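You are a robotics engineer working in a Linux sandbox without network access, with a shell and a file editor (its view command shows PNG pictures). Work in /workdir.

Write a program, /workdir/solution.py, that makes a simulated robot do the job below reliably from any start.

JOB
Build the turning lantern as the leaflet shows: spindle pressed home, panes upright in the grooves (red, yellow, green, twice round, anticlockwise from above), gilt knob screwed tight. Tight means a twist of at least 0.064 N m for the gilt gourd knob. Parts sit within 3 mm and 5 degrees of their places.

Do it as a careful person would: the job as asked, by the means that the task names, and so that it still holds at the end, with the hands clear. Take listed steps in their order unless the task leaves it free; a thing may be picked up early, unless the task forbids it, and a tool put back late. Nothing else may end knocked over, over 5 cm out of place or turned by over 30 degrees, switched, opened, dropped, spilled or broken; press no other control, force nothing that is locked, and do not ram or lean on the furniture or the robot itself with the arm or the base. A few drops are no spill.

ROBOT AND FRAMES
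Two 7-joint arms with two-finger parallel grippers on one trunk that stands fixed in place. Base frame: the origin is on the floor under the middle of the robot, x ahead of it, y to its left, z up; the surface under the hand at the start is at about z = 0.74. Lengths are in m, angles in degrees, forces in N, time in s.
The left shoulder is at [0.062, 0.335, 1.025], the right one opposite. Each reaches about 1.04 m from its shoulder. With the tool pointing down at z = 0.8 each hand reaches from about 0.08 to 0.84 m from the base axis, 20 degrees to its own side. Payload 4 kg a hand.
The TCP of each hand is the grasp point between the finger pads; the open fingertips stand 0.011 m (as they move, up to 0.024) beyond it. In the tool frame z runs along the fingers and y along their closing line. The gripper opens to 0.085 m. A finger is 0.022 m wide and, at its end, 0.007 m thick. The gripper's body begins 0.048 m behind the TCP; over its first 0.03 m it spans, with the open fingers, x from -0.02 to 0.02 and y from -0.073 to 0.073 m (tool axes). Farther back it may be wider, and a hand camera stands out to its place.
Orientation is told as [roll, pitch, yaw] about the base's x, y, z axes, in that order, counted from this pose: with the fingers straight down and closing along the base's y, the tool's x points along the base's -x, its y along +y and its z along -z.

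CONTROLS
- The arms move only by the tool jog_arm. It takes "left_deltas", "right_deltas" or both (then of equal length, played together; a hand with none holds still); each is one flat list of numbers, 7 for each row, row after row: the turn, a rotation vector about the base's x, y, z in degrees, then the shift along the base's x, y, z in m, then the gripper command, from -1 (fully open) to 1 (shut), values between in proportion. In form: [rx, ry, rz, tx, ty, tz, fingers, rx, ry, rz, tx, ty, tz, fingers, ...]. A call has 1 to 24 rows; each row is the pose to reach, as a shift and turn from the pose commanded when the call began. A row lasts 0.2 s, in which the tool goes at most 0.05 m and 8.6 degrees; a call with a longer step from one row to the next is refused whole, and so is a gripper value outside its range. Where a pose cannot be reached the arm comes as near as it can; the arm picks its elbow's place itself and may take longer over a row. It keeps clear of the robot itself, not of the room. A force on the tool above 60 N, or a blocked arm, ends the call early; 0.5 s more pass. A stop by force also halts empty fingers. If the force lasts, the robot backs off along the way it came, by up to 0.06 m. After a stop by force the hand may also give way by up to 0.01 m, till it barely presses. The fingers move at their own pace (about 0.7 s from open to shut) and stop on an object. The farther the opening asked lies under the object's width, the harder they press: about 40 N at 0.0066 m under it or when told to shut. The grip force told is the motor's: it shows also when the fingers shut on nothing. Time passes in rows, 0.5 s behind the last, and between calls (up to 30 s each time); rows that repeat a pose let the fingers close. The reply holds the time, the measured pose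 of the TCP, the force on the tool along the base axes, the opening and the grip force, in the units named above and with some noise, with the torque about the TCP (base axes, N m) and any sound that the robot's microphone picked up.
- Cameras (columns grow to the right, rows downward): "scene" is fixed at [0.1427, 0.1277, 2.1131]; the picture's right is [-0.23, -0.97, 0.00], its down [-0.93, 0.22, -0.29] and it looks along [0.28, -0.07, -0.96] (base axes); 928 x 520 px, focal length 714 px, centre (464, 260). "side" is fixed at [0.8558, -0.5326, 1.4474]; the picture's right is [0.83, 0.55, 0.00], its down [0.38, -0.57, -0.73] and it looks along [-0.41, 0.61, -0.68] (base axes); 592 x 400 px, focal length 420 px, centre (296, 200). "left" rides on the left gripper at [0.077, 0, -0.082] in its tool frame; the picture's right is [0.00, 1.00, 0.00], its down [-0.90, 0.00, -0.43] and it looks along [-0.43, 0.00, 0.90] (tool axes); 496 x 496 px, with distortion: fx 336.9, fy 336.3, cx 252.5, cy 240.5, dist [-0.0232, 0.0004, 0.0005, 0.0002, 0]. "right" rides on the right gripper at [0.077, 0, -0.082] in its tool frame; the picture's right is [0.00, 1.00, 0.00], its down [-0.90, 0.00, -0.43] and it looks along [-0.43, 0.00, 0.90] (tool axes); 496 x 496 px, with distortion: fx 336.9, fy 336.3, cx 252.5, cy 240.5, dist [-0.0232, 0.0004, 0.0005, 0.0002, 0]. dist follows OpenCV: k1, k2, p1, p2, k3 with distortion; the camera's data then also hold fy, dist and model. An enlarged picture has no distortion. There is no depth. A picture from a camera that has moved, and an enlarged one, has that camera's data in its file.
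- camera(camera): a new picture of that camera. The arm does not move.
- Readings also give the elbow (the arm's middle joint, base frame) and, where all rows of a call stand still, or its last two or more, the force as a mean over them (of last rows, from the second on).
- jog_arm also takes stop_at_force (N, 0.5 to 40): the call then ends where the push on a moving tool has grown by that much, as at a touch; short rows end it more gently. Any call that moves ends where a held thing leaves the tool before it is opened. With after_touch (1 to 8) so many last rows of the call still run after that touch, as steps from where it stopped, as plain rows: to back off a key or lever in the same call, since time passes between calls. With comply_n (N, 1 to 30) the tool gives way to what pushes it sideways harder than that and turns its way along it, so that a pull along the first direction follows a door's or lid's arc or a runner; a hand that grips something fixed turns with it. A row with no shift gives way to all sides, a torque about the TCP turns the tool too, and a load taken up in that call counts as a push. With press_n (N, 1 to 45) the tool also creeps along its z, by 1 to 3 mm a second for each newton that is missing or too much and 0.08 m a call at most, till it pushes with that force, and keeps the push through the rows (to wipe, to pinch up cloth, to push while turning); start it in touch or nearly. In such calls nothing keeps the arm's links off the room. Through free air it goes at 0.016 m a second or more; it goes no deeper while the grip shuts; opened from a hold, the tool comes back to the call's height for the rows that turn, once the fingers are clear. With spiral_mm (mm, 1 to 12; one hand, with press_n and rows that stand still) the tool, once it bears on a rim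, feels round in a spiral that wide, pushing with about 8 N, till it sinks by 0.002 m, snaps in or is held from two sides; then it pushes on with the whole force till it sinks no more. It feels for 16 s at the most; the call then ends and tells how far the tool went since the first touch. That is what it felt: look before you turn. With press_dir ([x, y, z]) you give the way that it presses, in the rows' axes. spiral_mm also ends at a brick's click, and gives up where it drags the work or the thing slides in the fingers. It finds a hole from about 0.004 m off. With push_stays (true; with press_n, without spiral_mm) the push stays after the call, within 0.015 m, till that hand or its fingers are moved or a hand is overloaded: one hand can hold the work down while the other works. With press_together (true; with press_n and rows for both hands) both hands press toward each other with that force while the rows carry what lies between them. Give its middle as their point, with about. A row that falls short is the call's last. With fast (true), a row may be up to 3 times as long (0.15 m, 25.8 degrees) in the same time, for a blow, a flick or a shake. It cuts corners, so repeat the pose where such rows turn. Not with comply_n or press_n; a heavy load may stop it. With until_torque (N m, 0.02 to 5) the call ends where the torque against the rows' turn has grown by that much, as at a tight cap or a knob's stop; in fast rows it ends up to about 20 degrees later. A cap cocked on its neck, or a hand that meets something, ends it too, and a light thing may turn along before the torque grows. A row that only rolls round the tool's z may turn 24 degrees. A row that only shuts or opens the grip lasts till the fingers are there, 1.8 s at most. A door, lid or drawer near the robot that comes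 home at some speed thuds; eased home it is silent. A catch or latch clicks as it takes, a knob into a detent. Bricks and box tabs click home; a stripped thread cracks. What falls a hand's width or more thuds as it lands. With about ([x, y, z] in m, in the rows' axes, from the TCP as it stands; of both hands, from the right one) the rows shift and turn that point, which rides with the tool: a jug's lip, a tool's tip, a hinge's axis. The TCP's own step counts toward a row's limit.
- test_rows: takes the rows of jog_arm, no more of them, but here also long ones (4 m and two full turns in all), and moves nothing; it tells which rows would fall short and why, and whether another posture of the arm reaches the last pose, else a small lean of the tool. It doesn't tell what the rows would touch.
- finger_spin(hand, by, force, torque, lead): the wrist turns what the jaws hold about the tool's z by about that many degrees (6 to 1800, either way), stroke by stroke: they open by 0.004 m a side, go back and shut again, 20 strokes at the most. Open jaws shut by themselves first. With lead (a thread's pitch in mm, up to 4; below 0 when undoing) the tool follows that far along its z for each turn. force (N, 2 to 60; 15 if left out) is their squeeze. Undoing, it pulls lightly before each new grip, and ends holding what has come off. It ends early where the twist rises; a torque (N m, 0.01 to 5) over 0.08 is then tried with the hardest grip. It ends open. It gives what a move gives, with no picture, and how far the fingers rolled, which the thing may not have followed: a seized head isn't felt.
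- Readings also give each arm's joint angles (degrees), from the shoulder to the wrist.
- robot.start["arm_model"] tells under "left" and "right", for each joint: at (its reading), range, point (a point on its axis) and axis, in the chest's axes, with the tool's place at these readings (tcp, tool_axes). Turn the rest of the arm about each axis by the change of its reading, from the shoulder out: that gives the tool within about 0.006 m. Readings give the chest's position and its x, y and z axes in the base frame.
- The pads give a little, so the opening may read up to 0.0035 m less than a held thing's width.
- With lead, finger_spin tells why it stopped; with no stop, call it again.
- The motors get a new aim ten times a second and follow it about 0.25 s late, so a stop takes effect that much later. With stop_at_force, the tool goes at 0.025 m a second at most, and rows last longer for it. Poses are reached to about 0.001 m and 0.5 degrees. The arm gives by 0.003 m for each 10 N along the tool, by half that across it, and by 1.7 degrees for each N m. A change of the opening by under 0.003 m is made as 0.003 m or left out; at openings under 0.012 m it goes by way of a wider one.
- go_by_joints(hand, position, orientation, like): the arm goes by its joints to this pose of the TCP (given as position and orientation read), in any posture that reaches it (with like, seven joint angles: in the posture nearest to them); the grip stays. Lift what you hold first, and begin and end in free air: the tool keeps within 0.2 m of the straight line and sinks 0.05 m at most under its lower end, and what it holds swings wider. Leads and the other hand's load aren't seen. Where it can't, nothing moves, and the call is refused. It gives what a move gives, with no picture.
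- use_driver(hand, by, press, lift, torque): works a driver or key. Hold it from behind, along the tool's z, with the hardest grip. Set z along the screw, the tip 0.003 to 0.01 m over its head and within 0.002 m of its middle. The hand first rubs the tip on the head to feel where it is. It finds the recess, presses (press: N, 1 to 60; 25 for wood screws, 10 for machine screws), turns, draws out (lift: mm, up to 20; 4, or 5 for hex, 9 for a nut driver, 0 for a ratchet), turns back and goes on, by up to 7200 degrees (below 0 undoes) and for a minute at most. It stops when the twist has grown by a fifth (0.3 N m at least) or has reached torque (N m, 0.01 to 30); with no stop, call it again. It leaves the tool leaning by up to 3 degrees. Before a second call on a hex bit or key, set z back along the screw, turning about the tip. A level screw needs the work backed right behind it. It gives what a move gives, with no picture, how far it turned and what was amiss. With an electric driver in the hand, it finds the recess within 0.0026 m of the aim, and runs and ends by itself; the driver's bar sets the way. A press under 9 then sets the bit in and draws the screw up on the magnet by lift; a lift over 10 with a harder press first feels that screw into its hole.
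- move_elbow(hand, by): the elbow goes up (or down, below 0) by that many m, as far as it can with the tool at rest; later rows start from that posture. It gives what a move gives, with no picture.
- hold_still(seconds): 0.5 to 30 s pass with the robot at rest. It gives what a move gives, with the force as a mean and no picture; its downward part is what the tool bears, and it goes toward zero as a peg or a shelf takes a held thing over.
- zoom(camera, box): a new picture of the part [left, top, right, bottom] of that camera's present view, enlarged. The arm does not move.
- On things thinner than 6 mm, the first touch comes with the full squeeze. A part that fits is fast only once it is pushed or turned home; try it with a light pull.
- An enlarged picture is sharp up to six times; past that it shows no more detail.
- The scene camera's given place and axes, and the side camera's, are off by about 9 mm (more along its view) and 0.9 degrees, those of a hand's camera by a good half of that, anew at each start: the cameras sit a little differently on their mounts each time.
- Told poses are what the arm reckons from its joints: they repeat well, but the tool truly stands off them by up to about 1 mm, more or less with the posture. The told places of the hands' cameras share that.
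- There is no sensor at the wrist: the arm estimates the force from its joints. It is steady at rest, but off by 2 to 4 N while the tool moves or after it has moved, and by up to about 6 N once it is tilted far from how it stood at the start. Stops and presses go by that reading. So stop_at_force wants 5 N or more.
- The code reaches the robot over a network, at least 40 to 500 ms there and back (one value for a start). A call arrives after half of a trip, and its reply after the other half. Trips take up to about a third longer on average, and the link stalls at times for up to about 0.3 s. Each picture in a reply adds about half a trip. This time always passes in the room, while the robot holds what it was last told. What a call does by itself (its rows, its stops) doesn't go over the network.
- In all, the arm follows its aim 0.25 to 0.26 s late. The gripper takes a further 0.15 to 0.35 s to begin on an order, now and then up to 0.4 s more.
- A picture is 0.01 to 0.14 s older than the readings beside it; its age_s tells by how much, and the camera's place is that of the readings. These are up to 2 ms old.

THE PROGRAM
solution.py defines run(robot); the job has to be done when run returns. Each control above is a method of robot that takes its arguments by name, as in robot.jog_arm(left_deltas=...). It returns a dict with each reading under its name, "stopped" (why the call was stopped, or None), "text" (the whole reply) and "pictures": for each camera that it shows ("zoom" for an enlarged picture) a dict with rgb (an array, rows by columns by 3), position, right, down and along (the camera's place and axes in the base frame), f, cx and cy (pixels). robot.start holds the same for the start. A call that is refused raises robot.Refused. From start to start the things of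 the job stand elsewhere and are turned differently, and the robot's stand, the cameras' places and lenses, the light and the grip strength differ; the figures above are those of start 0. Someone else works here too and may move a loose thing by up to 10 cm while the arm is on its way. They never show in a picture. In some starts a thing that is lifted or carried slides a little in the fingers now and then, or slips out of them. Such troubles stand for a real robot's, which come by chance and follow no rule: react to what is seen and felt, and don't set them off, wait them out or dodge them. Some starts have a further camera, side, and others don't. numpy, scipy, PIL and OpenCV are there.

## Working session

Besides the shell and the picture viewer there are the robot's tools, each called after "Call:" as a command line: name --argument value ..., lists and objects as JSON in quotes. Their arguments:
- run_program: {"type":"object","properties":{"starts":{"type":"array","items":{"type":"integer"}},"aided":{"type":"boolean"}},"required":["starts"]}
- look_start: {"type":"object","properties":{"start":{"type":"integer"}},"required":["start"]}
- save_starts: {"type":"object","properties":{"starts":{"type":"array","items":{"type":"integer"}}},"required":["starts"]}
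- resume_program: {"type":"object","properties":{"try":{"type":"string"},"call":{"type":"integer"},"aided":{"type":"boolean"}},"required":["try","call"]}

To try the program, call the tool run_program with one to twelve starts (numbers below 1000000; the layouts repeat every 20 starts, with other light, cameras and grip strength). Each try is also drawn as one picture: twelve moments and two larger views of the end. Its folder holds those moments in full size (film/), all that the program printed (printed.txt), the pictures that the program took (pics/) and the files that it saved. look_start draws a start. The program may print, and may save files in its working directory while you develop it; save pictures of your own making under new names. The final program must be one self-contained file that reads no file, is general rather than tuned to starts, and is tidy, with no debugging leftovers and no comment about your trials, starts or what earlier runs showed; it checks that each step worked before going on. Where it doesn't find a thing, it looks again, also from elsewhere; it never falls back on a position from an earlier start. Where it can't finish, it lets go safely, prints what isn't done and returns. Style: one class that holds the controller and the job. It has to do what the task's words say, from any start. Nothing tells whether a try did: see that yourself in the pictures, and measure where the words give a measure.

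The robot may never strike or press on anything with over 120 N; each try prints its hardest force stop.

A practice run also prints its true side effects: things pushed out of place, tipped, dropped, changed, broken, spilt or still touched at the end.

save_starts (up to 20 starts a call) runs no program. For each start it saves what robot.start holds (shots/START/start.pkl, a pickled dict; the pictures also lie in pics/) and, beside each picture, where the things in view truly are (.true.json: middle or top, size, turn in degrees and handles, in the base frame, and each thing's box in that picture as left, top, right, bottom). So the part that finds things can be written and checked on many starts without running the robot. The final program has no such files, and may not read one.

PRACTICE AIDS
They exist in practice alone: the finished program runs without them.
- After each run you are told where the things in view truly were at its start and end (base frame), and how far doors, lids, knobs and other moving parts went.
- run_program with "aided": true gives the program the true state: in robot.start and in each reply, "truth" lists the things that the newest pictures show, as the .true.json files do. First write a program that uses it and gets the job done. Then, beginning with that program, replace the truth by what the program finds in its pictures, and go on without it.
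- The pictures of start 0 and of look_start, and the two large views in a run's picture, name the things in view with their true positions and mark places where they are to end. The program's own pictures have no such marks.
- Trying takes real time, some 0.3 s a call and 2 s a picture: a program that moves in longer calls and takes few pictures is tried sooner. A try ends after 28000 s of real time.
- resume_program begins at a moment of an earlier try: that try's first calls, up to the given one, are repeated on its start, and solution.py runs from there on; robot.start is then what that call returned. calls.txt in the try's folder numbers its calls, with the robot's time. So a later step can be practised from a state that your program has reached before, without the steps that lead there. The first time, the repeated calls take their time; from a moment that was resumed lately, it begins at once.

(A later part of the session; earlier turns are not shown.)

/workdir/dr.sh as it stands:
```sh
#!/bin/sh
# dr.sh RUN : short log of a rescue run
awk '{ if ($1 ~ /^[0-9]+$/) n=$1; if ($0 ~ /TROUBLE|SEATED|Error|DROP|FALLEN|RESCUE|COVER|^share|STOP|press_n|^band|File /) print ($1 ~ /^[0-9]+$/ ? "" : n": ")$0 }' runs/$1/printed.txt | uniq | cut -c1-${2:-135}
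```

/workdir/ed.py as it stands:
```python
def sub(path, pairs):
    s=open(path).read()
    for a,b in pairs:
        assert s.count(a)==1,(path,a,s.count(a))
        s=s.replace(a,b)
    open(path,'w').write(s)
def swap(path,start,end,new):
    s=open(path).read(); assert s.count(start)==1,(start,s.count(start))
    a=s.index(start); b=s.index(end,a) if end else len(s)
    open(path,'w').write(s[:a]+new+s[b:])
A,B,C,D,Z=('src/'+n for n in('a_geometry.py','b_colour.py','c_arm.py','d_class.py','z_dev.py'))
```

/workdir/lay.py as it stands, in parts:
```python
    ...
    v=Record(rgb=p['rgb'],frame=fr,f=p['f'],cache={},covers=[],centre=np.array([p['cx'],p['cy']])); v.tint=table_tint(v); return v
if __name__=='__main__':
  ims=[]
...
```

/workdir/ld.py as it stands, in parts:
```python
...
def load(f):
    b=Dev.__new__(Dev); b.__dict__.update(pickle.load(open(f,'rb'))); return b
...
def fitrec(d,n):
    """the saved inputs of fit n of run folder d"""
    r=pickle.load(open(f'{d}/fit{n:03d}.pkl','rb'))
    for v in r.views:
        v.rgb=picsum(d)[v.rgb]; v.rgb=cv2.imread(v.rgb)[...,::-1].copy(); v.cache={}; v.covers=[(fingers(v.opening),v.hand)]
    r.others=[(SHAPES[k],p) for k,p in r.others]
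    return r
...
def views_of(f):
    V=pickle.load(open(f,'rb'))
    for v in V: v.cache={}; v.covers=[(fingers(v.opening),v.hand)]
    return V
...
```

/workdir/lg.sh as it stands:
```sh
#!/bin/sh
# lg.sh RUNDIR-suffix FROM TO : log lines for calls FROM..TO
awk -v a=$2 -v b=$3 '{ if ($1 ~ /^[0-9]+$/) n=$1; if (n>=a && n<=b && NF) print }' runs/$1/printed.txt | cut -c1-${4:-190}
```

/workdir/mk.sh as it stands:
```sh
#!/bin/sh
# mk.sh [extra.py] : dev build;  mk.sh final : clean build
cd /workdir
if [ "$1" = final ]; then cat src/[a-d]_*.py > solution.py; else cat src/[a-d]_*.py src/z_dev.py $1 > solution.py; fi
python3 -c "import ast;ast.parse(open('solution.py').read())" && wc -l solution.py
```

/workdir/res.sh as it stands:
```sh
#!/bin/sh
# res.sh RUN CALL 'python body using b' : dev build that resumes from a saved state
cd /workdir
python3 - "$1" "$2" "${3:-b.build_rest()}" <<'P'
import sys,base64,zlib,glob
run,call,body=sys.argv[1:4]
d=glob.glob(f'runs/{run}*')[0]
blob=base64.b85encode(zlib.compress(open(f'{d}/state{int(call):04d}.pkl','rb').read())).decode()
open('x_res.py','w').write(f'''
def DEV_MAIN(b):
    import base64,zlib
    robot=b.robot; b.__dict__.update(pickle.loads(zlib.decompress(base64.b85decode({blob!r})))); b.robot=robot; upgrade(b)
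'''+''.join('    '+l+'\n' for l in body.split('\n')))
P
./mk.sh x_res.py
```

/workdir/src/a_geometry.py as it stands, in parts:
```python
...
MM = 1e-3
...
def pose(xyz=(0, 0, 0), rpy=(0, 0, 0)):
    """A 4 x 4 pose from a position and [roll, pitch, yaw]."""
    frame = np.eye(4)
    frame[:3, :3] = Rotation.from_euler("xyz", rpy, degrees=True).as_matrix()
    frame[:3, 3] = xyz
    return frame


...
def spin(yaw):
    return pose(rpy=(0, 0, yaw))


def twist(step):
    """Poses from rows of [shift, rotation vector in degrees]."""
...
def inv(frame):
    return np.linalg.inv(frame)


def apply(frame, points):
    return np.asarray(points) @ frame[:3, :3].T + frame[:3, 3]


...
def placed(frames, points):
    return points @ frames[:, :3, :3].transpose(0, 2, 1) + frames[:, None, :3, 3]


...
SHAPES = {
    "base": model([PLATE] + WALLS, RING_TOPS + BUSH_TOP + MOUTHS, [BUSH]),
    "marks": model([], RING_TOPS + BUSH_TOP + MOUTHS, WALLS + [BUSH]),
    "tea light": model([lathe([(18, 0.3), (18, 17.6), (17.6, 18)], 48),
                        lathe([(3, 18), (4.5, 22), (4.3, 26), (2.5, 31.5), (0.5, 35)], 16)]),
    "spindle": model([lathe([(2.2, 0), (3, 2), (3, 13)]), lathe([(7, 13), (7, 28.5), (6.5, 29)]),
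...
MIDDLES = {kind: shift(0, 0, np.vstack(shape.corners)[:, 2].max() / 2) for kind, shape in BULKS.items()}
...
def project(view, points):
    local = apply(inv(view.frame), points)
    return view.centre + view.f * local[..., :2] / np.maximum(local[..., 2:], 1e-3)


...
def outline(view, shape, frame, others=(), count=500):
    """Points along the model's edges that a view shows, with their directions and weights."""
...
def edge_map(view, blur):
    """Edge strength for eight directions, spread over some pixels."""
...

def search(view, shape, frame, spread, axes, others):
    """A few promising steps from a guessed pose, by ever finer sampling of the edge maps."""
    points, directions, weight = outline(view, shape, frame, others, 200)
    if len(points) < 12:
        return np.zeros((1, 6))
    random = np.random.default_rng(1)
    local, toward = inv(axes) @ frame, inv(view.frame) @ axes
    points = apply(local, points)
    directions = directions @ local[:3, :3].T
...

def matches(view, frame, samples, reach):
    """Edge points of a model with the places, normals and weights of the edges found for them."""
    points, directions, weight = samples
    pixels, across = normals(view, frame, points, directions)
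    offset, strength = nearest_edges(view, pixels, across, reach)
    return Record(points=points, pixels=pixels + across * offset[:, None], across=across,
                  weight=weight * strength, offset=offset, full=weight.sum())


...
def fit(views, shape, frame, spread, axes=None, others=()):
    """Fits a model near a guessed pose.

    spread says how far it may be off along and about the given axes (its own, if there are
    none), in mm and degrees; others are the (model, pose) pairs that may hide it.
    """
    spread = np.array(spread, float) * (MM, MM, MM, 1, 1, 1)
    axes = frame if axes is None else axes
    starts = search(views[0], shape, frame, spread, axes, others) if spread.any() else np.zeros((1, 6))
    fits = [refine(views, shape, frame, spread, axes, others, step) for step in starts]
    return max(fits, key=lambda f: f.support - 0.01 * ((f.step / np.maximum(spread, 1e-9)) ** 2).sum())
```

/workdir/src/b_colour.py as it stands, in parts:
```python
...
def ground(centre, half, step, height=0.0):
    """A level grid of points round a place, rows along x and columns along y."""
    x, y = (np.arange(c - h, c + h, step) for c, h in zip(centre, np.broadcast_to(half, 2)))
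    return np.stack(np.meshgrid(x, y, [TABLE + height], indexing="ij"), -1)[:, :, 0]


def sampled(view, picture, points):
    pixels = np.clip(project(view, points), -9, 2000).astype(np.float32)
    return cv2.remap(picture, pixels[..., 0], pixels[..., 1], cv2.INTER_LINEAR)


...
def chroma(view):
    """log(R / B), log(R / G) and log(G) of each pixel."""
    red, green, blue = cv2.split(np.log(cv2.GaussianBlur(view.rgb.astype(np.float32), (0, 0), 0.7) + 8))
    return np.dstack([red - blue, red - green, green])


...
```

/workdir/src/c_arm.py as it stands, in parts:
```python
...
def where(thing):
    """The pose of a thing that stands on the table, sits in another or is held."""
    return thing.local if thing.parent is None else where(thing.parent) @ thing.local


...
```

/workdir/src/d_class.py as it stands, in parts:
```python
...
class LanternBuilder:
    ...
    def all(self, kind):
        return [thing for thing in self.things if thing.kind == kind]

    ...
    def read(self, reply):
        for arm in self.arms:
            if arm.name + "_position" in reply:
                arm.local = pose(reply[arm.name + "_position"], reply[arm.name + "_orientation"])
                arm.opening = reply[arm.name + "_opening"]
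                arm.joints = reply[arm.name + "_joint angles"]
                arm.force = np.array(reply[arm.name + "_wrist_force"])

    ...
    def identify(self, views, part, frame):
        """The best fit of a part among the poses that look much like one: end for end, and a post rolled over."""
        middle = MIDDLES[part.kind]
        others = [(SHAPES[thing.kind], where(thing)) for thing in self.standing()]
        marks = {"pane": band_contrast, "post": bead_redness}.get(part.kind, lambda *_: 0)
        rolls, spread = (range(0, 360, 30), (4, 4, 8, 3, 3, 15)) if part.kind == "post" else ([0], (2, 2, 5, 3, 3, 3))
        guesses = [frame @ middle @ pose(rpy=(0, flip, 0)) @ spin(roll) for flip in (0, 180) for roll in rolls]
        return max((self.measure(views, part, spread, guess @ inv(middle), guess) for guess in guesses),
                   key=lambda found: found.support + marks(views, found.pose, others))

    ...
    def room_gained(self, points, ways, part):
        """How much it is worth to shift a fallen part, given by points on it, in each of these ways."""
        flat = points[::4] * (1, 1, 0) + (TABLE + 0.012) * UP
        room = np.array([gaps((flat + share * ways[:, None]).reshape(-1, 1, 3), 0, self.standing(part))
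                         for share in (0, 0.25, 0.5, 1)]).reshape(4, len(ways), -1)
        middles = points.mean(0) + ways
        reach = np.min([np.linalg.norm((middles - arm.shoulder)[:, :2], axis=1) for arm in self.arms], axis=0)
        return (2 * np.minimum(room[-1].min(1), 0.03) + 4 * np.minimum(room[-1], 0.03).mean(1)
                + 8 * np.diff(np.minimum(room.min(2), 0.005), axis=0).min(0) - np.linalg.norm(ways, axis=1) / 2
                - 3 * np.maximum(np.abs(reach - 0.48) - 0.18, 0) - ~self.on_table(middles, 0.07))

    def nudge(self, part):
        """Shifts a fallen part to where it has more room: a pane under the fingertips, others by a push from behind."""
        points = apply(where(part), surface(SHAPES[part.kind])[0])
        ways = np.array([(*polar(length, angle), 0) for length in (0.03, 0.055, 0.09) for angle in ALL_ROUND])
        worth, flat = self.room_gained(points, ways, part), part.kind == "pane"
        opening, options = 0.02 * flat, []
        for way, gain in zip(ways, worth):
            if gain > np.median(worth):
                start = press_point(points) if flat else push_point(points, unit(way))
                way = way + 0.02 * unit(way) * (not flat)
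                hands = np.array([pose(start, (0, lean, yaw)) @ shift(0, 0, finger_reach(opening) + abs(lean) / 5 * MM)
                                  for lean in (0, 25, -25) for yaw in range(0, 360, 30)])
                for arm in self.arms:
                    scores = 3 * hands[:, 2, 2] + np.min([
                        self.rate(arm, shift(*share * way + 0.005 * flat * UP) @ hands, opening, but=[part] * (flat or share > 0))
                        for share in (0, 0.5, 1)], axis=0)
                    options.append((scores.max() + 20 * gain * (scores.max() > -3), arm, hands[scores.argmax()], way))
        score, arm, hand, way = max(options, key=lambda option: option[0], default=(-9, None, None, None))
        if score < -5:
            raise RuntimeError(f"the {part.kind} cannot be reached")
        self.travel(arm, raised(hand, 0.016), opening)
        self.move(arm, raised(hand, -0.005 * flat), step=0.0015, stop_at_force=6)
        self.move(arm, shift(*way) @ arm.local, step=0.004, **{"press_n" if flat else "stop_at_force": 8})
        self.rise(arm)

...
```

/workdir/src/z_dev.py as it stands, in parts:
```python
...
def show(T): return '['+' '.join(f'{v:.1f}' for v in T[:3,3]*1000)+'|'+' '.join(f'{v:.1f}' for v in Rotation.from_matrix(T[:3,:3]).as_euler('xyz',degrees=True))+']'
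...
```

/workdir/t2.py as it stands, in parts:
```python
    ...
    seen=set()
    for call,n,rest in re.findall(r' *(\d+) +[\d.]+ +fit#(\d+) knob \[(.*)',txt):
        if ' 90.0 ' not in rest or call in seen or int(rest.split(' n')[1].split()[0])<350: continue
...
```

View /workdir/v/m.png

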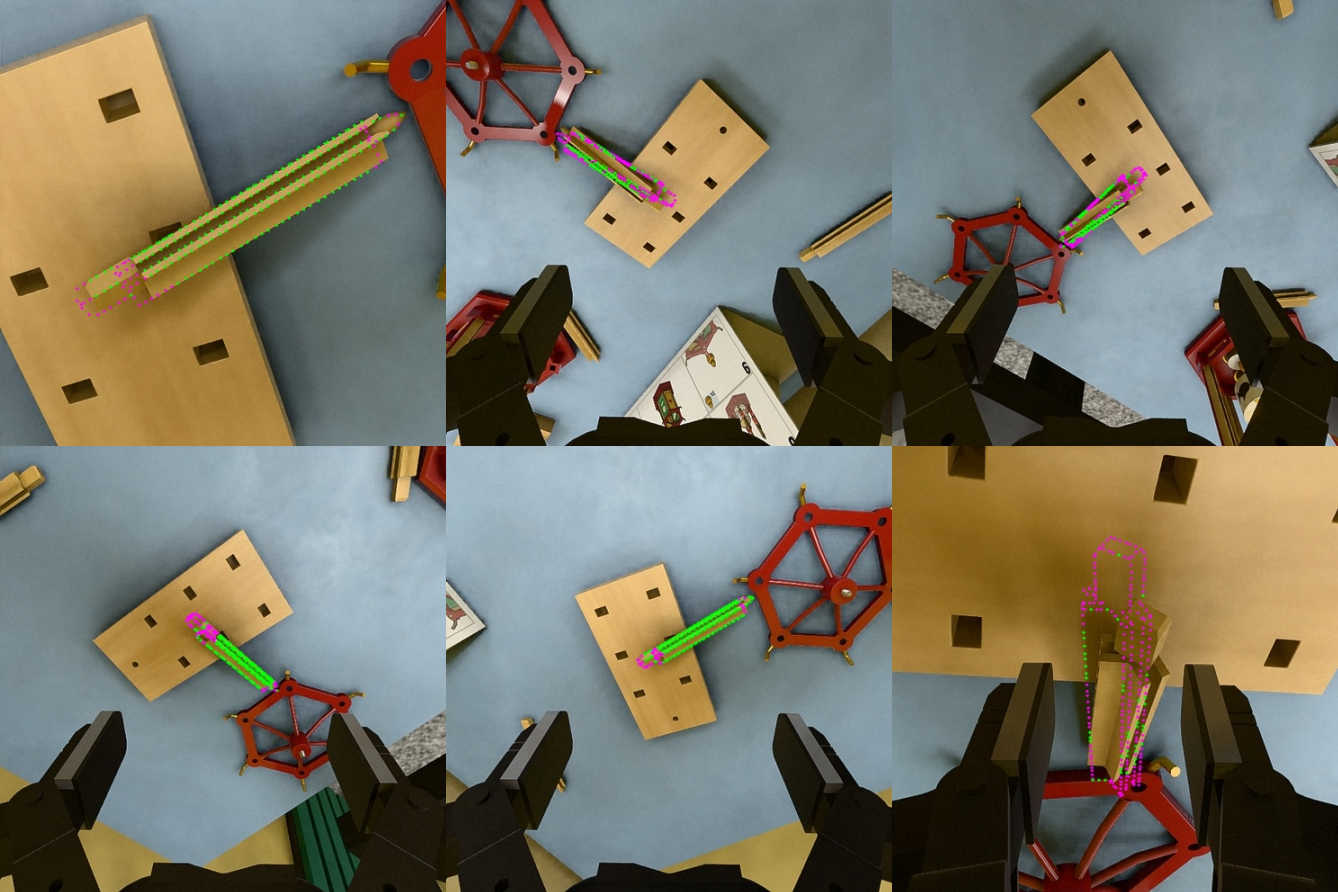

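```bash
cd /workdir && cp -r src /tmp/src_before_joint && python3 - <<'P'
from ed import *
swap(A,'def search(view, shape','def matches(view','''def search(views, shape, frame, spread, axes, others):
    """A few promising steps from a guessed pose, by ever finer sampling of the edge maps."""
    used = [(view, *outline(view, shape, frame, others, max(200 // len(views), 70))) for view in views]
    used = [item for item in used if len(item[1]) >= 12]
    if not used:
        return np.zeros((1, 6))
    random = np.random.default_rng(1)

    def pictured(steps, ahead=0.0):
        frames = axes @ twist(steps) @ inv(axes) @ frame
        return [project(view, placed(frames, points + ahead * directions)) for view, points, directions, _ in used]

    moved = np.linalg.norm(np.hstack(pictured(np.diag(spread))) - np.hstack(pictured(np.zeros((1, 6)))), axis=2)
    pixels_per_spread = np.maximum(moved.mean(1), 1e-6)
    blur = 1.0
    while np.prod(np.maximum(1, pixels_per_spread / blur)) > 700:
        blur *= 2
    steps = random.uniform(-1, 1, (2500, 6)) * spread
    steps[0] = 0
    while True:
        seen, score = pictured(steps), 0
        for (view, _, _, weight), pixels, ahead in zip(used, seen, pictured(steps, 1e-4)):
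            along = ahead - pixels
            bins = np.round(np.arctan2(along[..., 0], -along[..., 1]) * 8 / np.pi).astype(int) % 8
            at = np.clip(np.round(pixels), 0, np.array(view.rgb.shape[1::-1]) - 1).astype(int)
            score += edge_map(view, blur)[bins, at[..., 1], at[..., 0]] @ weight / weight.sum()
        order = np.argsort(-score * (1 - 0.02 * ((steps / np.maximum(spread, 1e-9)) ** 2).mean(1)))
        picked, room, pixels = [], np.ones(len(steps), bool), np.hstack(seen)[:, ::10]
        for index in order[:600]:
            if room[index] and len(picked) < (4 if blur <= 1 else 12):
                picked.append(index)
                room &= np.abs(pixels - pixels[index]).max(2).mean(1) > 1.5 * blur
        if blur <= 1:
            return steps[picked]
        jitter = np.minimum(spread, 1.3 * blur * spread / pixels_per_spread)
        steps = np.vstack([steps[picked], np.repeat(steps[picked], 1500 // len(picked), axis=0)])
        steps[len(picked):] += random.normal(0, 0.6, (len(steps) - len(picked), 6)) * jitter
        steps = np.clip(steps, -1.2 * spread, 1.2 * spread)
        blur /= 2


''')
sub(A,[('''    starts = search(views[0], shape, frame, spread, axes, others) if spread.any() else np.zeros((1, 6))
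''','''    leading = views if np.ptp([view.frame[:3, 3] for view in views], axis=0).max() > 0.02 else views[:1]
    starts = search(leading, shape, frame, spread, axes, others)
'''),
('''    none), in mm and degrees; others are the (model, pose) pairs that may hide it.
''','''    none), in mm and degrees; others are the (model, pose) pairs that may hide it. Of views
    from one place, the first leads the search.
''')])
P
grep -n "measure(" src/d_class.py | grep -c "(0, 0, 0, 0, 0, 0)"; ./mk.sh; grep -a -c COVER runs/02[1-8]*/printed.txt | grep -v ':0'
cat > t_id.py <<'P'
from ld import *
import re,time,sys
from multiprocessing import Pool
def cases(d):
    L=open(d+'/printed.txt',errors='ignore').read().split('\n'); out=[]
    for i,l in enumerate(L):
        if ' COVER ' in l:
            m=re.search(r'fit#(\d+)',L[i+1]); 
            if not m: continue
            j=next((x for x in L[i:] if 'FALLEN' in x),None)
            out.append((d,int(m.group(1)),j))
    return out
def job(a):
    d,n,line,spreads=a
    try: r=fitrec(d,n)
    except Exception as e: return f'{d} {n} {e!r}'
    kind=r.kind; middle=MIDDLES[kind]; marks={"pane": S._bc, "post": S._br}.get(kind, lambda *_: 0)
    rolls=range(0,360,30) if kind=='post' else [0]
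    gs=[r.guess@middle@pose(rpy=(0,f,0))@spin(q) for f in(0,180) for q in rolls]
    s=f'{d[5:]} {n} old {line[line.index("FALLEN")+7:]}'
    for sp in spreads[kind=='post']:
        t=time.process_time()
        f=max((fit(r.views,SHAPES[kind],g@inv(middle),sp,g,r.others) for g in gs),key=lambda f:f.support+marks(r.views,f.pose,r.others))
        s+=f'\n      {show(f.pose@middle)} sup {f.support:.2f} t{time.process_time()-t:.0f}'
    return s
if __name__=='__main__':
    C=sum((cases(glob.glob(f'runs/{x}*')[0]) for x in sys.argv[1].split(',')),[])
    sel=eval(sys.argv[2]); spreads=eval(sys.argv[3])
    with Pool(4) as p:
        for s in p.map(job,[c+(spreads,) for c in C[sel]]): print(s)
P
nproc; OMP_NUM_THREADS=1 python3 t_id.py 028 'slice(0,9)' '([],[(4,4,8,3,3,15),(6,6,16,8,8,15)])'
```

```text
0
2125 solution.py
runs/026_start43/printed.txt:55
runs/027_start43/printed.txt:19
runs/028_start43/printed.txt:18
2
028_start43 326 old True post None [632.9 47.9 744.9|-89.9 89.7 -130.7]
      [632.9 47.9 744.9|-95.7 89.5 -136.5] sup 0.76 t17
      [632.9 47.9 744.8|-81.5 89.6 -122.3] sup 0.76 t18
028_start43 353 old True post None [582.4 319.8 764.7|102.1 53.5 -81.1]
      [590.0 318.3 769.6|-70.1 54.1 -76.8] sup 0.53 t12
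      [575.5 319.0 766.1|120.9 49.7 -70.7] sup 0.80 t12
028_start43 380 old True post None [873.3 386.9 743.7|88.1 76.5 158.7]
      [873.4 386.9 743.6|87.8 76.6 158.5] sup 0.86 t12
      [873.4 387.0 743.4|87.9 76.5 158.6] sup 0.86 t12
028_start43 408 old True post None [633.0 48.0 744.7|-112.1 89.9 -152.9]
      [633.0 48.0 744.8|-61.4 89.8 -102.3] sup 0.76 t17
      [632.9 48.0 744.7|-79.7 89.6 -120.6] sup 0.76 t18
028_start43 435 old True post None [580.2 320.5 762.4|106.3 53.2 -78.6]
      [580.2 320.2 763.4|107.7 53.0 -77.8] sup 0.64 t12
      [575.4 319.1 766.0|121.2 50.0 -70.4] sup 0.81 t12
028_start43 462 old True post None [873.5 386.9 743.7|87.9 76.8 158.6]
      [873.6 386.9 743.7|87.5 77.5 158.2] sup 0.87 t12
      [873.5 386.9 743.5|88.1 76.8 158.8] sup 0.87 t12
028_start43 490 old True post None [633.0 47.9 746.0|-84.9 89.4 -125.8]
      [633.0 47.9 746.0|-86.7 89.4 -127.5] sup 0.75 t17
      [633.0 47.9 745.9|-93.0 89.4 -133.8] sup 0.75 t17
028_start43 517 old True post None [580.8 320.2 763.8|100.0 53.7 -82.4]
      [580.8 320.1 764.0|100.1 53.5 -82.4] sup 0.60 t12
      [575.6 319.0 766.5|121.2 50.0 -70.4] sup 0.79 t12
028_start43 544 old True post None [872.8 386.5 744.2|87.9 76.2 158.6]
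      [872.8 386.5 744.2|87.7 76.2 158.4] sup 0.84 t12
      [872.9 386.5 744.0|87.8 76.3 158.4] sup 0.84 t12
```

```bash
cd /workdir && grep -a -c "FALLEN True pane" runs/0[12]*/printed.txt | grep -v ':0'; grep -a -B8 "FALLEN True pane" runs/024*/printed.txt | cut -c1-170 | head -30
```

```text
runs/023_start30/printed.txt:2
runs/024_start35/printed.txt:10
runs/025_start42/printed.txt:1
 215  412.8   fit#86 pane rack [544.3 -327.0 740.0|0.0 0.0 7.2] step [0.6, 1.9, 0.0, 0.0, 0.0, 1.2] sup 0.63 n500 t0.2
 216  415.6   jog r 6  [468.1 -335.1 990.3|-0.2 0.2 66.4] w85.2 F [-0.1, 0.3, -0.4] j3 16 j7 -107 
 218  418.9   jog r 12  [529.2 -355.4 990.1|0.0 -0.1 136.6] w85.2 F [-1.5, -1.7, -1.8] j3 1 j7 -39 
 220  422.7   jog r 15  [526.9 -285.4 989.3|0.0 -0.2 -133.1] w85.2 F [-1.3, -1.9, 1.2] j3 -19 j7 33 
 222  426.0   jog r 12  [466.0 -279.0 990.7|0.3 0.1 -58.2] w85.2 F [-2.0, -0.8, 0.0] j3 -38 j7 101 
 224  426.0   fit#87 pane [504.3 -415.1 795.7|-1.3 -89.9 -80.3] step [-5.1, 1.6, -0.6, 1.7, -0.3, 1.2] sup 0.79 n1063 t0.4
band 0.12
band 1.53
 224  426.0 FALLEN True pane red [496.4 -361.7 795.8|-178.7 89.9 99.7]
--
 303  587.9   jog r 22  [576.7 -225.8 989.8|-0.3 -0.4 136.8] w85.2 F [-1.2, -2.0, -0.2] j3 -2 j7 -55 
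 304  590.5   jog r 10  [610.1 -199.2 989.9|0.1 0.1 78.7] w85.2 F [-3.3, 0.4, -0.7] j3 11 j7 -109 
 306  593.6   jog r 11  [595.1 -302.2 990.4|0.1 0.1 142.3] w85.2 F [-2.8, -1.9, 0.6] j3 -2 j7 -41 
 308  597.0   jog r 13  [524.0 -309.9 989.8|-0.1 0.0 -136.4] w85.2 F [-0.9, -0.4, 1.2] j3 -23 j7 32 
 310  600.5   jog r 13  [486.4 -299.9 989.9|-0.1 0.0 -60.9] w85.2 F [-0.2, -2.0, -1.4] j3 -41 j7 98 
 312  600.5   fit#104 pane [526.5 -370.3 857.5|159.7 6.1 -87.5] step [0.5, 1.4, -1.2, 1.4, -0.4, -2.7] sup 0.45 n1037 t0.4
band 0.07
band 0.90
 312  600.5 FALLEN True pane yellow [507.6 -365.7 807.1|20.3 -6.1 92.5]
--
 350  677.6   fit#116 pane rack [544.0 -327.2 740.0|0.0 0.0 7.1] step [0.8, 1.4, 0.0, 0.0, 0.0, 1.1] sup 0.53 n500 t0.2
 351  680.3   jog r 6  [463.2 -336.5 990.2|-0.1 0.2 65.8] w85.2 F [-0.3, -1.3, 0.3] j3 17 j7 -107 
 353  683.1   jog r 10  [458.3 -487.2 990.2|0.0 -0.1 119.1] w85.2 F [-0.2, 0.1, 0.9] j3 12 j7 -34 
 355  686.8   jog r 14  [491.6 -441.9 990.0|0.2 -0.2 -153.5] w85.2 F [-0.7, 0.4, -2.8] j3 -8 j7 37 
 357  690.2   jog r 13  [435.0 -403.0 989.7|-0.2 0.4 -77.1] w85.2 F [-0.5, -0.7, 0.2] j3 -24 j7 107 
 359  690.2   fit#117 pane [486.0 -494.9 741.4|-90.3 -0.7 42.4] step [-0.4, 0.4, 0.5, -0.3, 1.5, -0.9] sup 0.77 n1311 t0.4
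band 0.05
band 0.79
 359  690.2 FALLEN True pane green [449.6 -455.0 741.1|-89.7 0.7 -137.6]
--
```

```bash
cd /workdir && python3 - <<'P'
from ed import *
sub(D,[('''(range(0, 360, 30), (4, 4, 8, 3, 3, 15)) if part.kind == "post" else ([0], (2, 2, 5, 3, 3, 3))''','''(range(0, 360, 30), (6, 6, 16, 8, 8, 15)) if part.kind == "post" else ([0], (4, 4, 8, 6, 6, 6))''')])
P
./res.sh 027_start43 360 "b.limit=600; b.complete('post')"
```

```text
2130 solution.py
```

Call:
resume_program --try "027_start43" --call 360

```text
start 43: the program ran to its end; ended at 1671 s after 241 calls; force stops 0; side effects: none; picture: runs/029_start43/film.png
truly, at the start (base frame, m): lantern base middle [0.62, -0.031, 0.758], turned -108.0 degrees; battery tea light middle [0.676, 0.161, 0.757], turned 159.0 degrees; battery tea light middle [0.461, 0.055, 0.757], turned -71.0 degrees; battery tea light middle [0.403, -0.296, 0.757], turned 113.0 degrees; paper carp wheel middle [0.4, -0.079, 0.768], turned 59.0 degrees; grooved lantern post middle [0.624, 0.37, 0.818], turned -102.0 degrees; grooved lantern post middle [0.612, 0.316, 0.818], turned -102.0 degrees; grooved lantern post middle [0.601, 0.263, 0.818], turned -102.0 degrees; grooved lantern post middle [0.682, 0.357, 0.818], turned -102.0 degrees; grooved lantern post middle [0.671, 0.304, 0.818], turned -102.0 degrees; grooved lantern post middle [0.659, 0.25, 0.818], turned -102.0 degrees; red lantern pane middle [0.552, -0.235, 0.798], turned -93.0 degrees; yellow lantern pane middle [0.548, -0.331, 0.798], turned -93.0 degrees; green lantern pane middle [0.607, -0.237, 0.798], turned -93.0 degrees; red lantern pane middle [0.603, -0.333, 0.798], turned -93.0 degrees; yellow lantern pane middle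 [0.662, -0.24, 0.798], turned -93.0 degrees
truly, at the end (base frame, m): lantern base middle [0.551, -0.022, 0.758], turned -108.0 degrees; battery tea light middle [0.529, -0.042, 0.772], turned 144.0 degrees; battery tea light middle [0.544, 0.006, 0.772], turned -17.0 degrees; battery tea light middle [0.58, -0.032, 0.772], turned 172.0 degrees; paper carp wheel middle [0.551, -0.022, 0.829], turned 55.0 degrees; grooved lantern post middle [0.599, -0.077, 0.828], turned -48.0 degrees; grooved lantern post middle [0.479, -0.037, 0.828], turned -168.0 degrees; grooved lantern post middle [0.502, 0.032, 0.828], turned 132.0 degrees; grooved lantern post middle [0.772, 0.401, 0.747], turned 159.0 degrees; grooved lantern post middle [0.622, -0.007, 0.828], turned 12.0 degrees; grooved lantern post middle [0.573, 0.047, 0.828], turned 72.0 degrees; red lantern pane middle [0.552, -0.235, 0.798], turned -93.0 degrees; yellow lantern pane middle [0.548, -0.331, 0.798], turned -93.0 degrees; green lantern pane middle [0.607, -0.237, 0.798], turned -93.0 degrees; red lantern pane middle [0.603, -0.333, 0.798], turned -93.0 degrees; yellow lantern pane middle [0.662, -0.24, 0.798], turned -93.0 degrees
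```

```bash
cd /workdir && ./dr.sh 029_start43 170 | grep -v "share\|COVER" | head -60
```

```text
 372  908.9 FALLEN True post None [632.9 48.1 745.1|-124.7 89.6 -165.5]
 384  953.3 FALLEN True post None [575.6 319.2 765.8|121.1 50.0 -70.3]
 396  992.8 FALLEN True post None [873.0 386.5 744.2|88.5 76.3 159.1]
 396  992.8 RESCUE -9.07 left w22.1  [-21.5 5.3 59.8|180.0 70.0 -15.0] lean 25
 396  992.8 RESCUE 2.16 left w19.7  [-19.7 10.5 23.8|180.0 -70.0 150.0] lean 5
 396  992.8 RESCUE -7.91 left w22.1  [-19.4 4.8 68.0|-15.0 -90.0 0.0] lean 1
 396  992.8 RESCUE 2.16 left w19.7  [-19.7 10.5 23.8|180.0 -70.0 150.0] lean 5
 421 1065.5 SEATED post 4
 433 1088.3 FALLEN True post None [632.6 48.4 744.1|178.5 89.8 137.6]
 445 1133.5 FALLEN True post None [873.5 386.9 743.4|87.3 76.5 158.1]
 445 1133.5 RESCUE -9.09 left w22.1  [-21.5 5.3 59.8|180.0 70.0 -15.0] lean 25
 445 1133.5 RESCUE -8.02 left w22.1  [-21.5 5.3 76.2|0.0 -70.0 -15.0] lean 19
 445 1133.5 RESCUE -9.09 left w22.1  [-21.5 5.3 59.8|180.0 70.0 -15.0] lean 25
 461 1185.5 FALLEN True post None [640.9 32.0 745.1|-90.9 77.5 -134.5]
 461 1185.5 RESCUE -9.17 left w22.9  [-19.7 0.0 32.0|-180.0 90.0 0.0] lean 12
 477 1242.6 FALLEN True post None [651.7 18.0 745.7|-91.7 66.5 -134.6]
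 477 1242.6 RESCUE -9.16 left w22.9  [-21.9 0.0 23.8|180.0 70.0 -0.0] lean 30
 495 1308.1 FALLEN True post None [635.6 34.6 745.2|-88.0 86.7 -135.2]
 495 1308.1 RESCUE -9.11 left w22.1  [-21.5 5.3 41.8|180.0 70.0 -15.0] lean 27
 511 1365.2 FALLEN True post None [653.8 11.7 745.6|-90.8 74.6 -141.0]
 511 1365.2 RESCUE -9.11 left w22.9  [-21.9 0.0 23.8|180.0 70.0 -0.0] lean 25
 529 1431.7 FALLEN True post None [656.5 32.2 744.4|-91.6 81.8 -140.0]
 529 1431.7 TROUBLE the fingers cannot get at the post @ rescue < fetch < install < install
 542 1477.3 FALLEN True post None [656.4 32.1 744.8|-91.1 81.7 -139.5]
 554 1522.6 FALLEN True post None [873.6 386.8 742.7|86.5 76.7 157.3]
 554 1522.6 RESCUE 1.07 left w22.9  [-21.4 0.0 16.6|180.0 50.0 -0.0] lean 41
 554 1522.6 RESCUE -8.36 left w22.1  [-21.0 5.2 65.4|0.0 -50.0 -15.0] lean 39
 554 1522.6 RESCUE 1.07 left w22.9  [-21.4 0.0 16.6|180.0 50.0 -0.0] lean 41
 581 1603.8 SEATED post 5
 593 1627.1 FALLEN True post None [873.2 386.7 743.5|87.7 76.7 158.4]
 593 1627.1 RESCUE -8.02 left w22.1  [-21.5 5.3 76.2|0.0 -70.0 -15.0] lean 20
601:   File "solution.py", line 2109, in run
601:   File "solution.py", line 2130, in DEV_MAIN
601:   File "solution.py", line 2080, in complete
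601:   File "solution.py", line 2070, in persist
601:   File "solution.py", line 1987, in persist
601:   File "solution.py", line 2067, in logged
601:   File "solution.py", line 2064, in install
601:   File "solution.py", line 1965, in install
601:   File "solution.py", line 1762, in fetch
601:   File "solution.py", line 1649, in rescue
601:   File "solution.py", line 1360, in seek
601:   File "solution.py", line 2095, in find_fallen
601:     r=super().find_fallen(part,place); s.log('FALLEN',r,part.kind,part.colour,show(where(part)@MIDDLES[part.kind]) if r else place); s.save(); return r
601:   File "solution.py", line 1387, in find_fallen
601:   File "solution.py", line 1195, in hover
601:   File "solution.py", line 1090, in travel
601:   File "solution.py", line 1125, in go
601:   File "solution.py", line 1028, in follow
601:   File "solution.py", line 2035, in call
601:     if s.n>s.limit: raise KeyError('dev limit')
601: KeyError: 'dev limit'
```

```bash
cd /workdir && ./lg.sh 029_start43 445 530 170 | grep -a "jog\|FALLEN" | grep -a -v "w85" 
```

```text
 445 1133.5 FALLEN True post None [873.5 386.9 743.4|87.3 76.5 158.1]
 446 1154.2   jog l 10  [567.4 125.8 784.4|0.0 24.9 89.9] w0.0 F [0.6, 0.1, -0.1] [18, 48, 17, 93, -52, 50, 121] 
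 447 1157.4   jog l 12 {'stop_at_force': 6} [567.1 125.5 769.4|0.0 24.9 89.9] w0.0 F [-0.5, 0.3, 0.8] [18, 50, 16, 93, -53, 48, 122] 
 448 1160.9   jog l 14 {'stop_at_force': 8} [602.8 90.3 769.8|0.0 24.9 89.8] w0.0 F [-1.0, 0.9, 0.8] [20, 54, 16, 84, -51, 52, 115] 
 449 1162.0   jog l 2  [602.6 109.5 810.5|-0.1 25.4 90.0] w0.0 F [1.1, 0.8, 0.4] [20, 50, 19, 84, -50, 56, 114] 
 461 1185.5 FALLEN True post None [640.9 32.0 745.1|-90.9 77.5 -134.5]
 462 1210.8   jog l 14  [581.5 107.9 784.6|-0.1 24.9 59.9] w0.0 F [1.2, 1.0, -0.7] [29, 60, 39, 73, -57, 78, 142] 
 463 1214.0   jog l 12 {'stop_at_force': 6} [582.3 108.6 769.7|-0.1 24.9 59.9] w0.0 F [0.7, 1.2, 0.2] [29, 62, 38, 73, -57, 77, 142] 
 464 1217.5   jog l 14 {'stop_at_force': 8} [617.2 72.8 769.5|-0.1 24.9 59.9] w0.0 F [0.8, 1.2, -0.6] [28, 66, 38, 61, -58, 81, 134] 
 465 1218.8   jog l 2  [627.0 89.5 811.0|-0.1 24.9 59.9] w0.0 F [0.7, 1.8, 0.7] [26, 64, 38, 58, -56, 85, 132] 
 466 1221.4   jog l 9  [624.1 283.6 1009.6|0.1 0.4 57.4] w84.8 F [-0.1, 1.6, -0.7] j3 54 j7 140 
 468 1228.1   jog l 22  [593.8 167.8 994.7|-0.1 -0.1 -137.8] w84.8 F [-0.8, 1.1, -1.0] j3 86 j7 -23 
 469 1230.6   jog l 9  [585.5 131.9 989.8|0.0 0.0 -85.9] w84.8 F [0.1, 0.3, 0.3] j3 90 j7 -77 
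 471 1234.5   jog l 13  [672.3 47.0 989.9|-0.2 -0.1 -163.0] w84.8 F [0.1, 0.0, -1.0] j3 70 j7 -33 
 473 1238.8   jog l 15  [640.6 -12.5 990.4|0.1 -0.1 106.8] w84.8 F [-0.7, 0.5, -1.7] j3 67 j7 51 
 475 1242.6   jog l 13  [615.9 -12.8 989.6|-0.0 -0.1 32.0] w84.8 F [-0.6, -0.1, -0.9] j3 68 j7 133 
 477 1242.6 FALLEN True post None [651.7 18.0 745.7|-91.7 66.5 -134.6]
 478 1269.4   jog l 22  [509.0 271.5 1065.8|0.1 -0.1 -164.5] w84.8 F [0.6, 0.1, 1.1] j3 95 j7 19 
 479 1272.5   jog l 12  [459.5 399.6 1100.4|0.2 0.2 -90.1] w84.8 F [-0.7, 0.4, 0.3] j3 102 j7 -36 
 480 1277.6   jog r 21  [714.6 -56.3 784.3|0.2 -24.8 89.9] w0.0 F [-1.2, 1.3, -0.7] [19, 66, 19, 49, -46, 68, -83] 
 481 1280.7   jog r 12 {'stop_at_force': 6} [715.2 -56.6 769.9|0.2 -24.8 89.9] w0.0 F [-1.0, 2.2, -0.9] [19, 68, 19, 49, -46, 67, -82] 
 482 1284.3   jog r 14 {'stop_at_force': 8} [679.9 -21.3 770.9|0.1 -24.9 89.9] w0.0 F [0.3, 0.0, 3.4] [24, 64, 19, 58, -48, 62, -81] 
 483 1285.6   jog r 2  [679.7 -40.6 810.7|0.1 -24.8 89.8] w0.0 F [-0.5, -0.5, 0.5] [23, 60, 20, 59, -47, 65, -82] 
 485 1292.7   jog l 7  [626.2 336.0 1009.3|-0.2 -0.1 -62.6] w84.8 F [-0.6, -0.2, -0.2] j3 91 j7 -81 
 487 1296.2   jog l 7  [595.7 117.4 990.2|-0.0 0.3 -86.4] w84.8 F [-1.0, 1.5, 0.1] j3 86 j7 -81 
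 489 1300.1   jog l 13  [673.7 47.6 990.5|0.1 -0.1 -163.3] w84.8 F [0.0, -0.4, -0.6] j3 67 j7 -33 
 491 1304.2   jog l 14  [643.2 -9.3 989.5|0.0 -0.1 107.6] w84.8 F [-0.9, 0.8, 0.1] j3 63 j7 50 
 493 1308.1   jog l 13  [601.4 -2.9 990.5|-0.2 -0.1 31.9] w84.8 F [-1.6, -0.4, 0.3] j3 64 j7 136 
 495 1308.1 FALLEN True post None [635.6 34.6 745.2|-88.0 86.7 -135.2]
 496 1333.8   jog l 14  [576.7 110.0 784.9|0.0 24.9 59.9] w0.0 F [1.4, -0.2, -0.2] [34, 64, 51, 75, -66, 85, 146] 
 497 1336.9   jog l 12 {'stop_at_force': 6} [576.7 110.6 769.4|0.0 24.9 59.9] w0.0 F [0.9, 0.5, 2.0] [34, 65, 50, 75, -67, 84, 147] 
 498 1340.5   jog l 14 {'stop_at_force': 8} [612.0 76.6 770.7|0.1 24.9 60.0] w0.0 F [-1.1, 3.8, 5.5] [33, 68, 49, 63, -67, 86, 138] 
 499 1341.6   jog l 2  [621.2 92.1 809.9|0.0 24.9 59.9] w0.0 F [0.3, 0.6, -1.2] [31, 66, 51, 60, -66, 90, 137] 
 511 1365.2 FALLEN True post None [653.8 11.7 745.6|-90.8 74.6 -141.0]
 514 1398.9   jog r 14  [703.8 -74.1 785.2|-0.1 -25.0 120.0] w0.0 F [-0.2, 1.6, 1.5] [13, 78, 14, 20, -37, 92, -67] 
 515 1402.0   jog r 12 {'stop_at_force': 6} [703.2 -74.3 769.1|0.0 -25.0 120.0] w0.0 F [-1.1, 1.4, 1.2] [13, 79, 14, 21, -37, 90, -66] 
 516 1406.7   jog r 20 {'stop_at_force': 8} [665.4 -8.8 768.8|-0.1 -25.0 120.0] w0.0 F [-1.5, 1.1, 0.3] [20, 73, 13, 35, -37, 81, -67] 
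 517 1408.6   jog r 2  [674.9 -26.0 809.2|0.0 -25.0 120.0] w0.0 F [-1.1, 1.3, 0.8] [18, 72, 13, 31, -36, 87, -68] 
 518 1414.2   jog r 20  [459.9 -399.5 1100.9|0.1 -0.1 89.9] w84.8 F [0.4, 1.1, 0.7] j3 27 j7 -73 
 529 1431.7 FALLEN True post None [656.5 32.2 744.4|-91.6 81.8 -140.0]
```

```bash
cd /workdir && python3 - <<'P'
from ed import *
sub(D,[('''for length in (0.03, 0.055, 0.09) for angle''','''for length in (0.04, 0.065, 0.1) for angle'''),
('''- np.linalg.norm(ways, axis=1) / 2
''','''- np.linalg.norm(ways, axis=1) / 4
''')])
P
./res.sh 025_start43 205 "b.limit=620; b.drops=[(0,0,8,4,0),(-30,40,70,10,5),(20,90,120,-8,10),(-80,20,40,12,0),(0,120,150,15,5),(10,0,15,-6,3)]; b.complete('pane')"
```

```text
2130 solution.py
```

Call:
resume_program --try "025_start43" --call 205

```text
start 43: the program ran to its end; ended at 1365 s after 416 calls; force stops 0; side effects: none; picture: runs/030_start43/film.png
truly, at the start (base frame, m): lantern base middle [0.62, -0.031, 0.758], turned -108.0 degrees; battery tea light middle [0.676, 0.161, 0.757], turned 159.0 degrees; battery tea light middle [0.461, 0.055, 0.757], turned -71.0 degrees; battery tea light middle [0.403, -0.296, 0.757], turned 113.0 degrees; paper carp wheel middle [0.4, -0.079, 0.768], turned 59.0 degrees; grooved lantern post middle [0.624, 0.37, 0.818], turned -102.0 degrees; grooved lantern post middle [0.612, 0.316, 0.818], turned -102.0 degrees; grooved lantern post middle [0.601, 0.263, 0.818], turned -102.0 degrees; grooved lantern post middle [0.682, 0.357, 0.818], turned -102.0 degrees; grooved lantern post middle [0.671, 0.304, 0.818], turned -102.0 degrees; grooved lantern post middle [0.659, 0.25, 0.818], turned -102.0 degrees; red lantern pane middle [0.552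, -0.235, 0.798], turned -93.0 degrees; yellow lantern pane middle [0.548, -0.331, 0.798], turned -93.0 degrees; green lantern pane middle [0.607, -0.237, 0.798], turned -93.0 degrees; red lantern pane middle [0.603, -0.333, 0.798], turned -93.0 degrees; yellow lantern pane middle [0.662, -0.24, 0.798], turned -93.0 degrees
truly, at the end (base frame, m): lantern base middle [0.551, -0.022, 0.758], turned -108.0 degrees; battery tea light middle [0.529, -0.042, 0.772], turned 144.0 degrees; battery tea light middle [0.544, 0.006, 0.772], turned -17.0 degrees; battery tea light middle [0.58, -0.032, 0.772], turned 172.0 degrees; paper carp wheel middle [0.551, -0.022, 0.829], turned 55.0 degrees; grooved lantern post middle [0.502, 0.032, 0.828], turned 132.0 degrees; grooved lantern post middle [0.528, -0.092, 0.828], turned -108.0 degrees; grooved lantern post middle [0.479, -0.037, 0.828], turned -168.0 degrees; grooved lantern post middle [0.573, 0.047, 0.828], turned 72.0 degrees; grooved lantern post middle [0.622, -0.007, 0.828], turned 12.0 degrees; grooved lantern post middle [0.599, -0.077, 0.828], turned -48.0 degrees; red lantern pane middle [0.612, -0.042, 0.83], turned -108.0 degrees; yellow lantern pane middle [0.479, -0.371, 0.741], turned 7.0 degrees; green lantern pane middle [0.609, -0.237, 0.798], turned -93.0 degrees; red lantern pane middle [0.603, -0.333, 0.798], turned -93.0 degrees; yellow lantern pane middle [0.662, -0.24, 0.798], turned -93.0 degrees
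```

```bash
cd /workdir && ./dr.sh 030_start43 150 | grep -v "COVER\|band\|File" | head -70
```

```text
 214  443.2 DEV DROP pane 0 0 8 4 0
 216  446.5 TROUBLE the pane slipped out of the fingers @ lose < follow < move < lift < fetch < install < install
226: share 0.62
 228  463.7 FALLEN True pane red [576.0 -235.7 800.2|34.2 0.3 87.4]
 228  463.7 RESCUE 0.27 left w63.6  [0.0 12.0 38.0|-90.0 90.0 0.0] lean 56
 260  543.5 SEATED pane 3
 266  555.5 DEV DROP pane -30 40 70 10 5
 268  559.3 TROUBLE the pane slipped out of the fingers @ lose < follow < move < lift < fetch < install < install
278: share 0.00
 279  576.6 FALLEN False pane yellow [ 0.49712525 -0.29775034]
287: share 0.00
 288  598.3 FALLEN False pane yellow (0.35, -0.45)
296: share 0.00
 297  619.3 FALLEN False pane yellow (0.62, -0.45)
305: share 0.00
 306  639.3 FALLEN False pane yellow (0.35, -0.15)
 313  657.2 FALLEN False pane yellow (0.62, -0.15)
 318  669.0 FALLEN False pane yellow (0.35, 0.15)
325: share 0.00
 326  685.0 FALLEN False pane yellow (0.62, 0.15)
 335  708.8 FALLEN False pane yellow (0.35, 0.45)
343: share 0.12
 344  729.8 FALLEN False pane yellow (0.62, 0.45)
 344  729.8 TROUBLE the pane is not found @ seek < next_part < install < install
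356: share 0.00
 357  757.6 FALLEN False pane yellow [ 0.49712525 -0.29775034]
365: share 0.00
 366  779.3 FALLEN False pane yellow (0.35, -0.45)
374: share 0.00
 375  800.4 FALLEN False pane yellow (0.62, -0.45)
 384  819.8 FALLEN False pane yellow (0.35, -0.15)
392: share 0.04
 393  838.8 FALLEN False pane yellow (0.62, -0.15)
 399  854.5 FALLEN False pane yellow (0.35, 0.15)
406: share 0.04
 407  870.2 FALLEN False pane yellow (0.62, 0.15)
 416  893.3 FALLEN False pane yellow (0.35, 0.45)
424: share 0.10
 425  914.4 FALLEN False pane yellow (0.62, 0.45)
 425  914.4 TROUBLE the pane is not found @ seek < next_part < install < install
437: share 0.00
 438  941.7 FALLEN False pane yellow [ 0.49712525 -0.29775034]
446: share 0.00
 447  963.3 FALLEN False pane yellow (0.35, -0.45)
455: share 0.00
 456  984.2 FALLEN False pane yellow (0.62, -0.45)
464: share 0.00
 465 1003.5 FALLEN False pane yellow (0.35, -0.15)
 470 1016.7 FALLEN False pane yellow (0.62, -0.15)
 475 1026.2 FALLEN False pane yellow (0.35, 0.15)
482: share 0.04
 483 1041.8 FALLEN False pane yellow (0.62, 0.15)
 492 1065.2 FALLEN False pane yellow (0.35, 0.45)
500: share 0.11
 501 1086.2 FALLEN False pane yellow (0.62, 0.45)
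 501 1086.2 TROUBLE the pane is not found @ seek < next_part < install < install
513: share 0.00
 514 1113.7 FALLEN False pane yellow [ 0.49712525 -0.29775034]
522: share 0.00
 523 1135.0 FALLEN False pane yellow (0.35, -0.45)
531: share 0.00
 532 1156.1 FALLEN False pane yellow (0.62, -0.45)
540: share 0.00
 541 1175.6 FALLEN False pane yellow (0.35, -0.15)
 548 1192.7 FALLEN False pane yellow (0.62, -0.15)
 553 1204.7 FALLEN False pane yellow (0.35, 0.15)
560: share 0.03
 561 1221.0 FALLEN False pane yellow (0.62, 0.15)
 570 1244.6 FALLEN False pane yellow (0.35, 0.45)
578: share 0.11
```

View /workdir/runs/030_start43/cover2.jpg

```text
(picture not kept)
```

```bash
cd /workdir && cat > t.py <<'P'
from ld import *
V=views_of('runs/030_start43/views2.pkl')
b=load('runs/030_start43/state0279.pkl')
rack=where(b.all('pane rack')[0])
def stat(v,pts):
    c=sampled(v,chroma(v)-v.tint.astype(np.float32),pts).reshape(-1,3); w,r,l=c.T
    return 'warmth %s red %s yel %s light %s'%tuple(np.percentile(x,[10,50,90]).round(2) for x in(w,r,w-r,l))
for v in V:
    print('pane',stat(v,ground((0.479,-0.371),(0.025,0.045),0.002,0.003)))
    x,y=np.meshgrid(np.arange(-68,-20,2),np.arange(-90,90,2))
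    print('rack',stat(v,apply(rack,np.dstack([x,y,22+0*x])*MM)))
P
python3 t.py; ls runs/024_start35/views* runs/023_start30/views* runs/025_start42/views* 2>/dev/null; cat t_ev.py
```

```text
pane warmth [0.76 0.96 1.14] red [0.18 0.21 0.48] yel [0.54 0.68 0.81] light [-0.18  0.13  0.17]
rack warmth [0.61 0.7  0.8 ] red [0.22 0.25 0.32] yel [0.39 0.45 0.5 ] light [-0.    0.09  0.12]
pane warmth [0.58 0.6  0.81] red [0.11 0.12 0.35] yel [0.45 0.47 0.52] light [-0.13  0.12  0.13]
rack warmth [0.49 0.62 0.75] red [0.13 0.18 0.26] yel [0.35 0.44 0.51] light [-0.19  0.06  0.1 ]
pane warmth [0.74 0.8  0.99] red [0.18 0.2  0.48] yel [0.5  0.58 0.63] light [-0.2   0.11  0.13]
rack warmth [0.53 0.6  0.73] red [0.2  0.23 0.32] yel [0.33 0.37 0.41] light [-0.03  0.07  0.11]
pane warmth [0.81 0.87 1.1 ] red [0.17 0.18 0.48] yel [0.59 0.68 0.71] light [-0.25  0.07  0.09]
rack warmth [0.61 0.67 0.8 ] red [0.2  0.23 0.32] yel [0.4  0.44 0.49] light [-0.09  0.02  0.05]
from ld import *
import os,time
run='runs/026_start43'; os.makedirs('/tmp/w',exist_ok=True)
def go(state,k):
    b=load(f'{run}/state{state:04d}.pkl'); V=views_of(f'{run}/views{k}.pkl'); b.things=[t for t in b.things]
    part=[t for t in b.all('post') if t.local is None][0]
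    pts=np.vstack([ground(part.last[:2,3],0.2,0.006,h) for h in np.arange(0.002,0.17,0.008)])
    votes=np.where(b.on_table(pts,0),TABLE-pts[...,2],-9.)
    for v in V:
        evidence(v,'post',b.standing(),b.table); votes+=sampled(v,cv2.blur(v.evidence,(7,7)),pts)
    seeds=pts.reshape(-1,3)[np.argsort(-votes,axis=None)[:200]]
    os.chdir('/tmp/w'); fr,sh=S.cover(V,SHAPES['post'],seeds); b.log=lambda *a:None
    S.bead_redness=S._br
    f=b.identify(V,part,fr); print(show(fr@MIDDLES['post']),show(f.pose@MIDDLES['post']),f.support); os.chdir('/workdir')
go(242,6); go(345,16)
```

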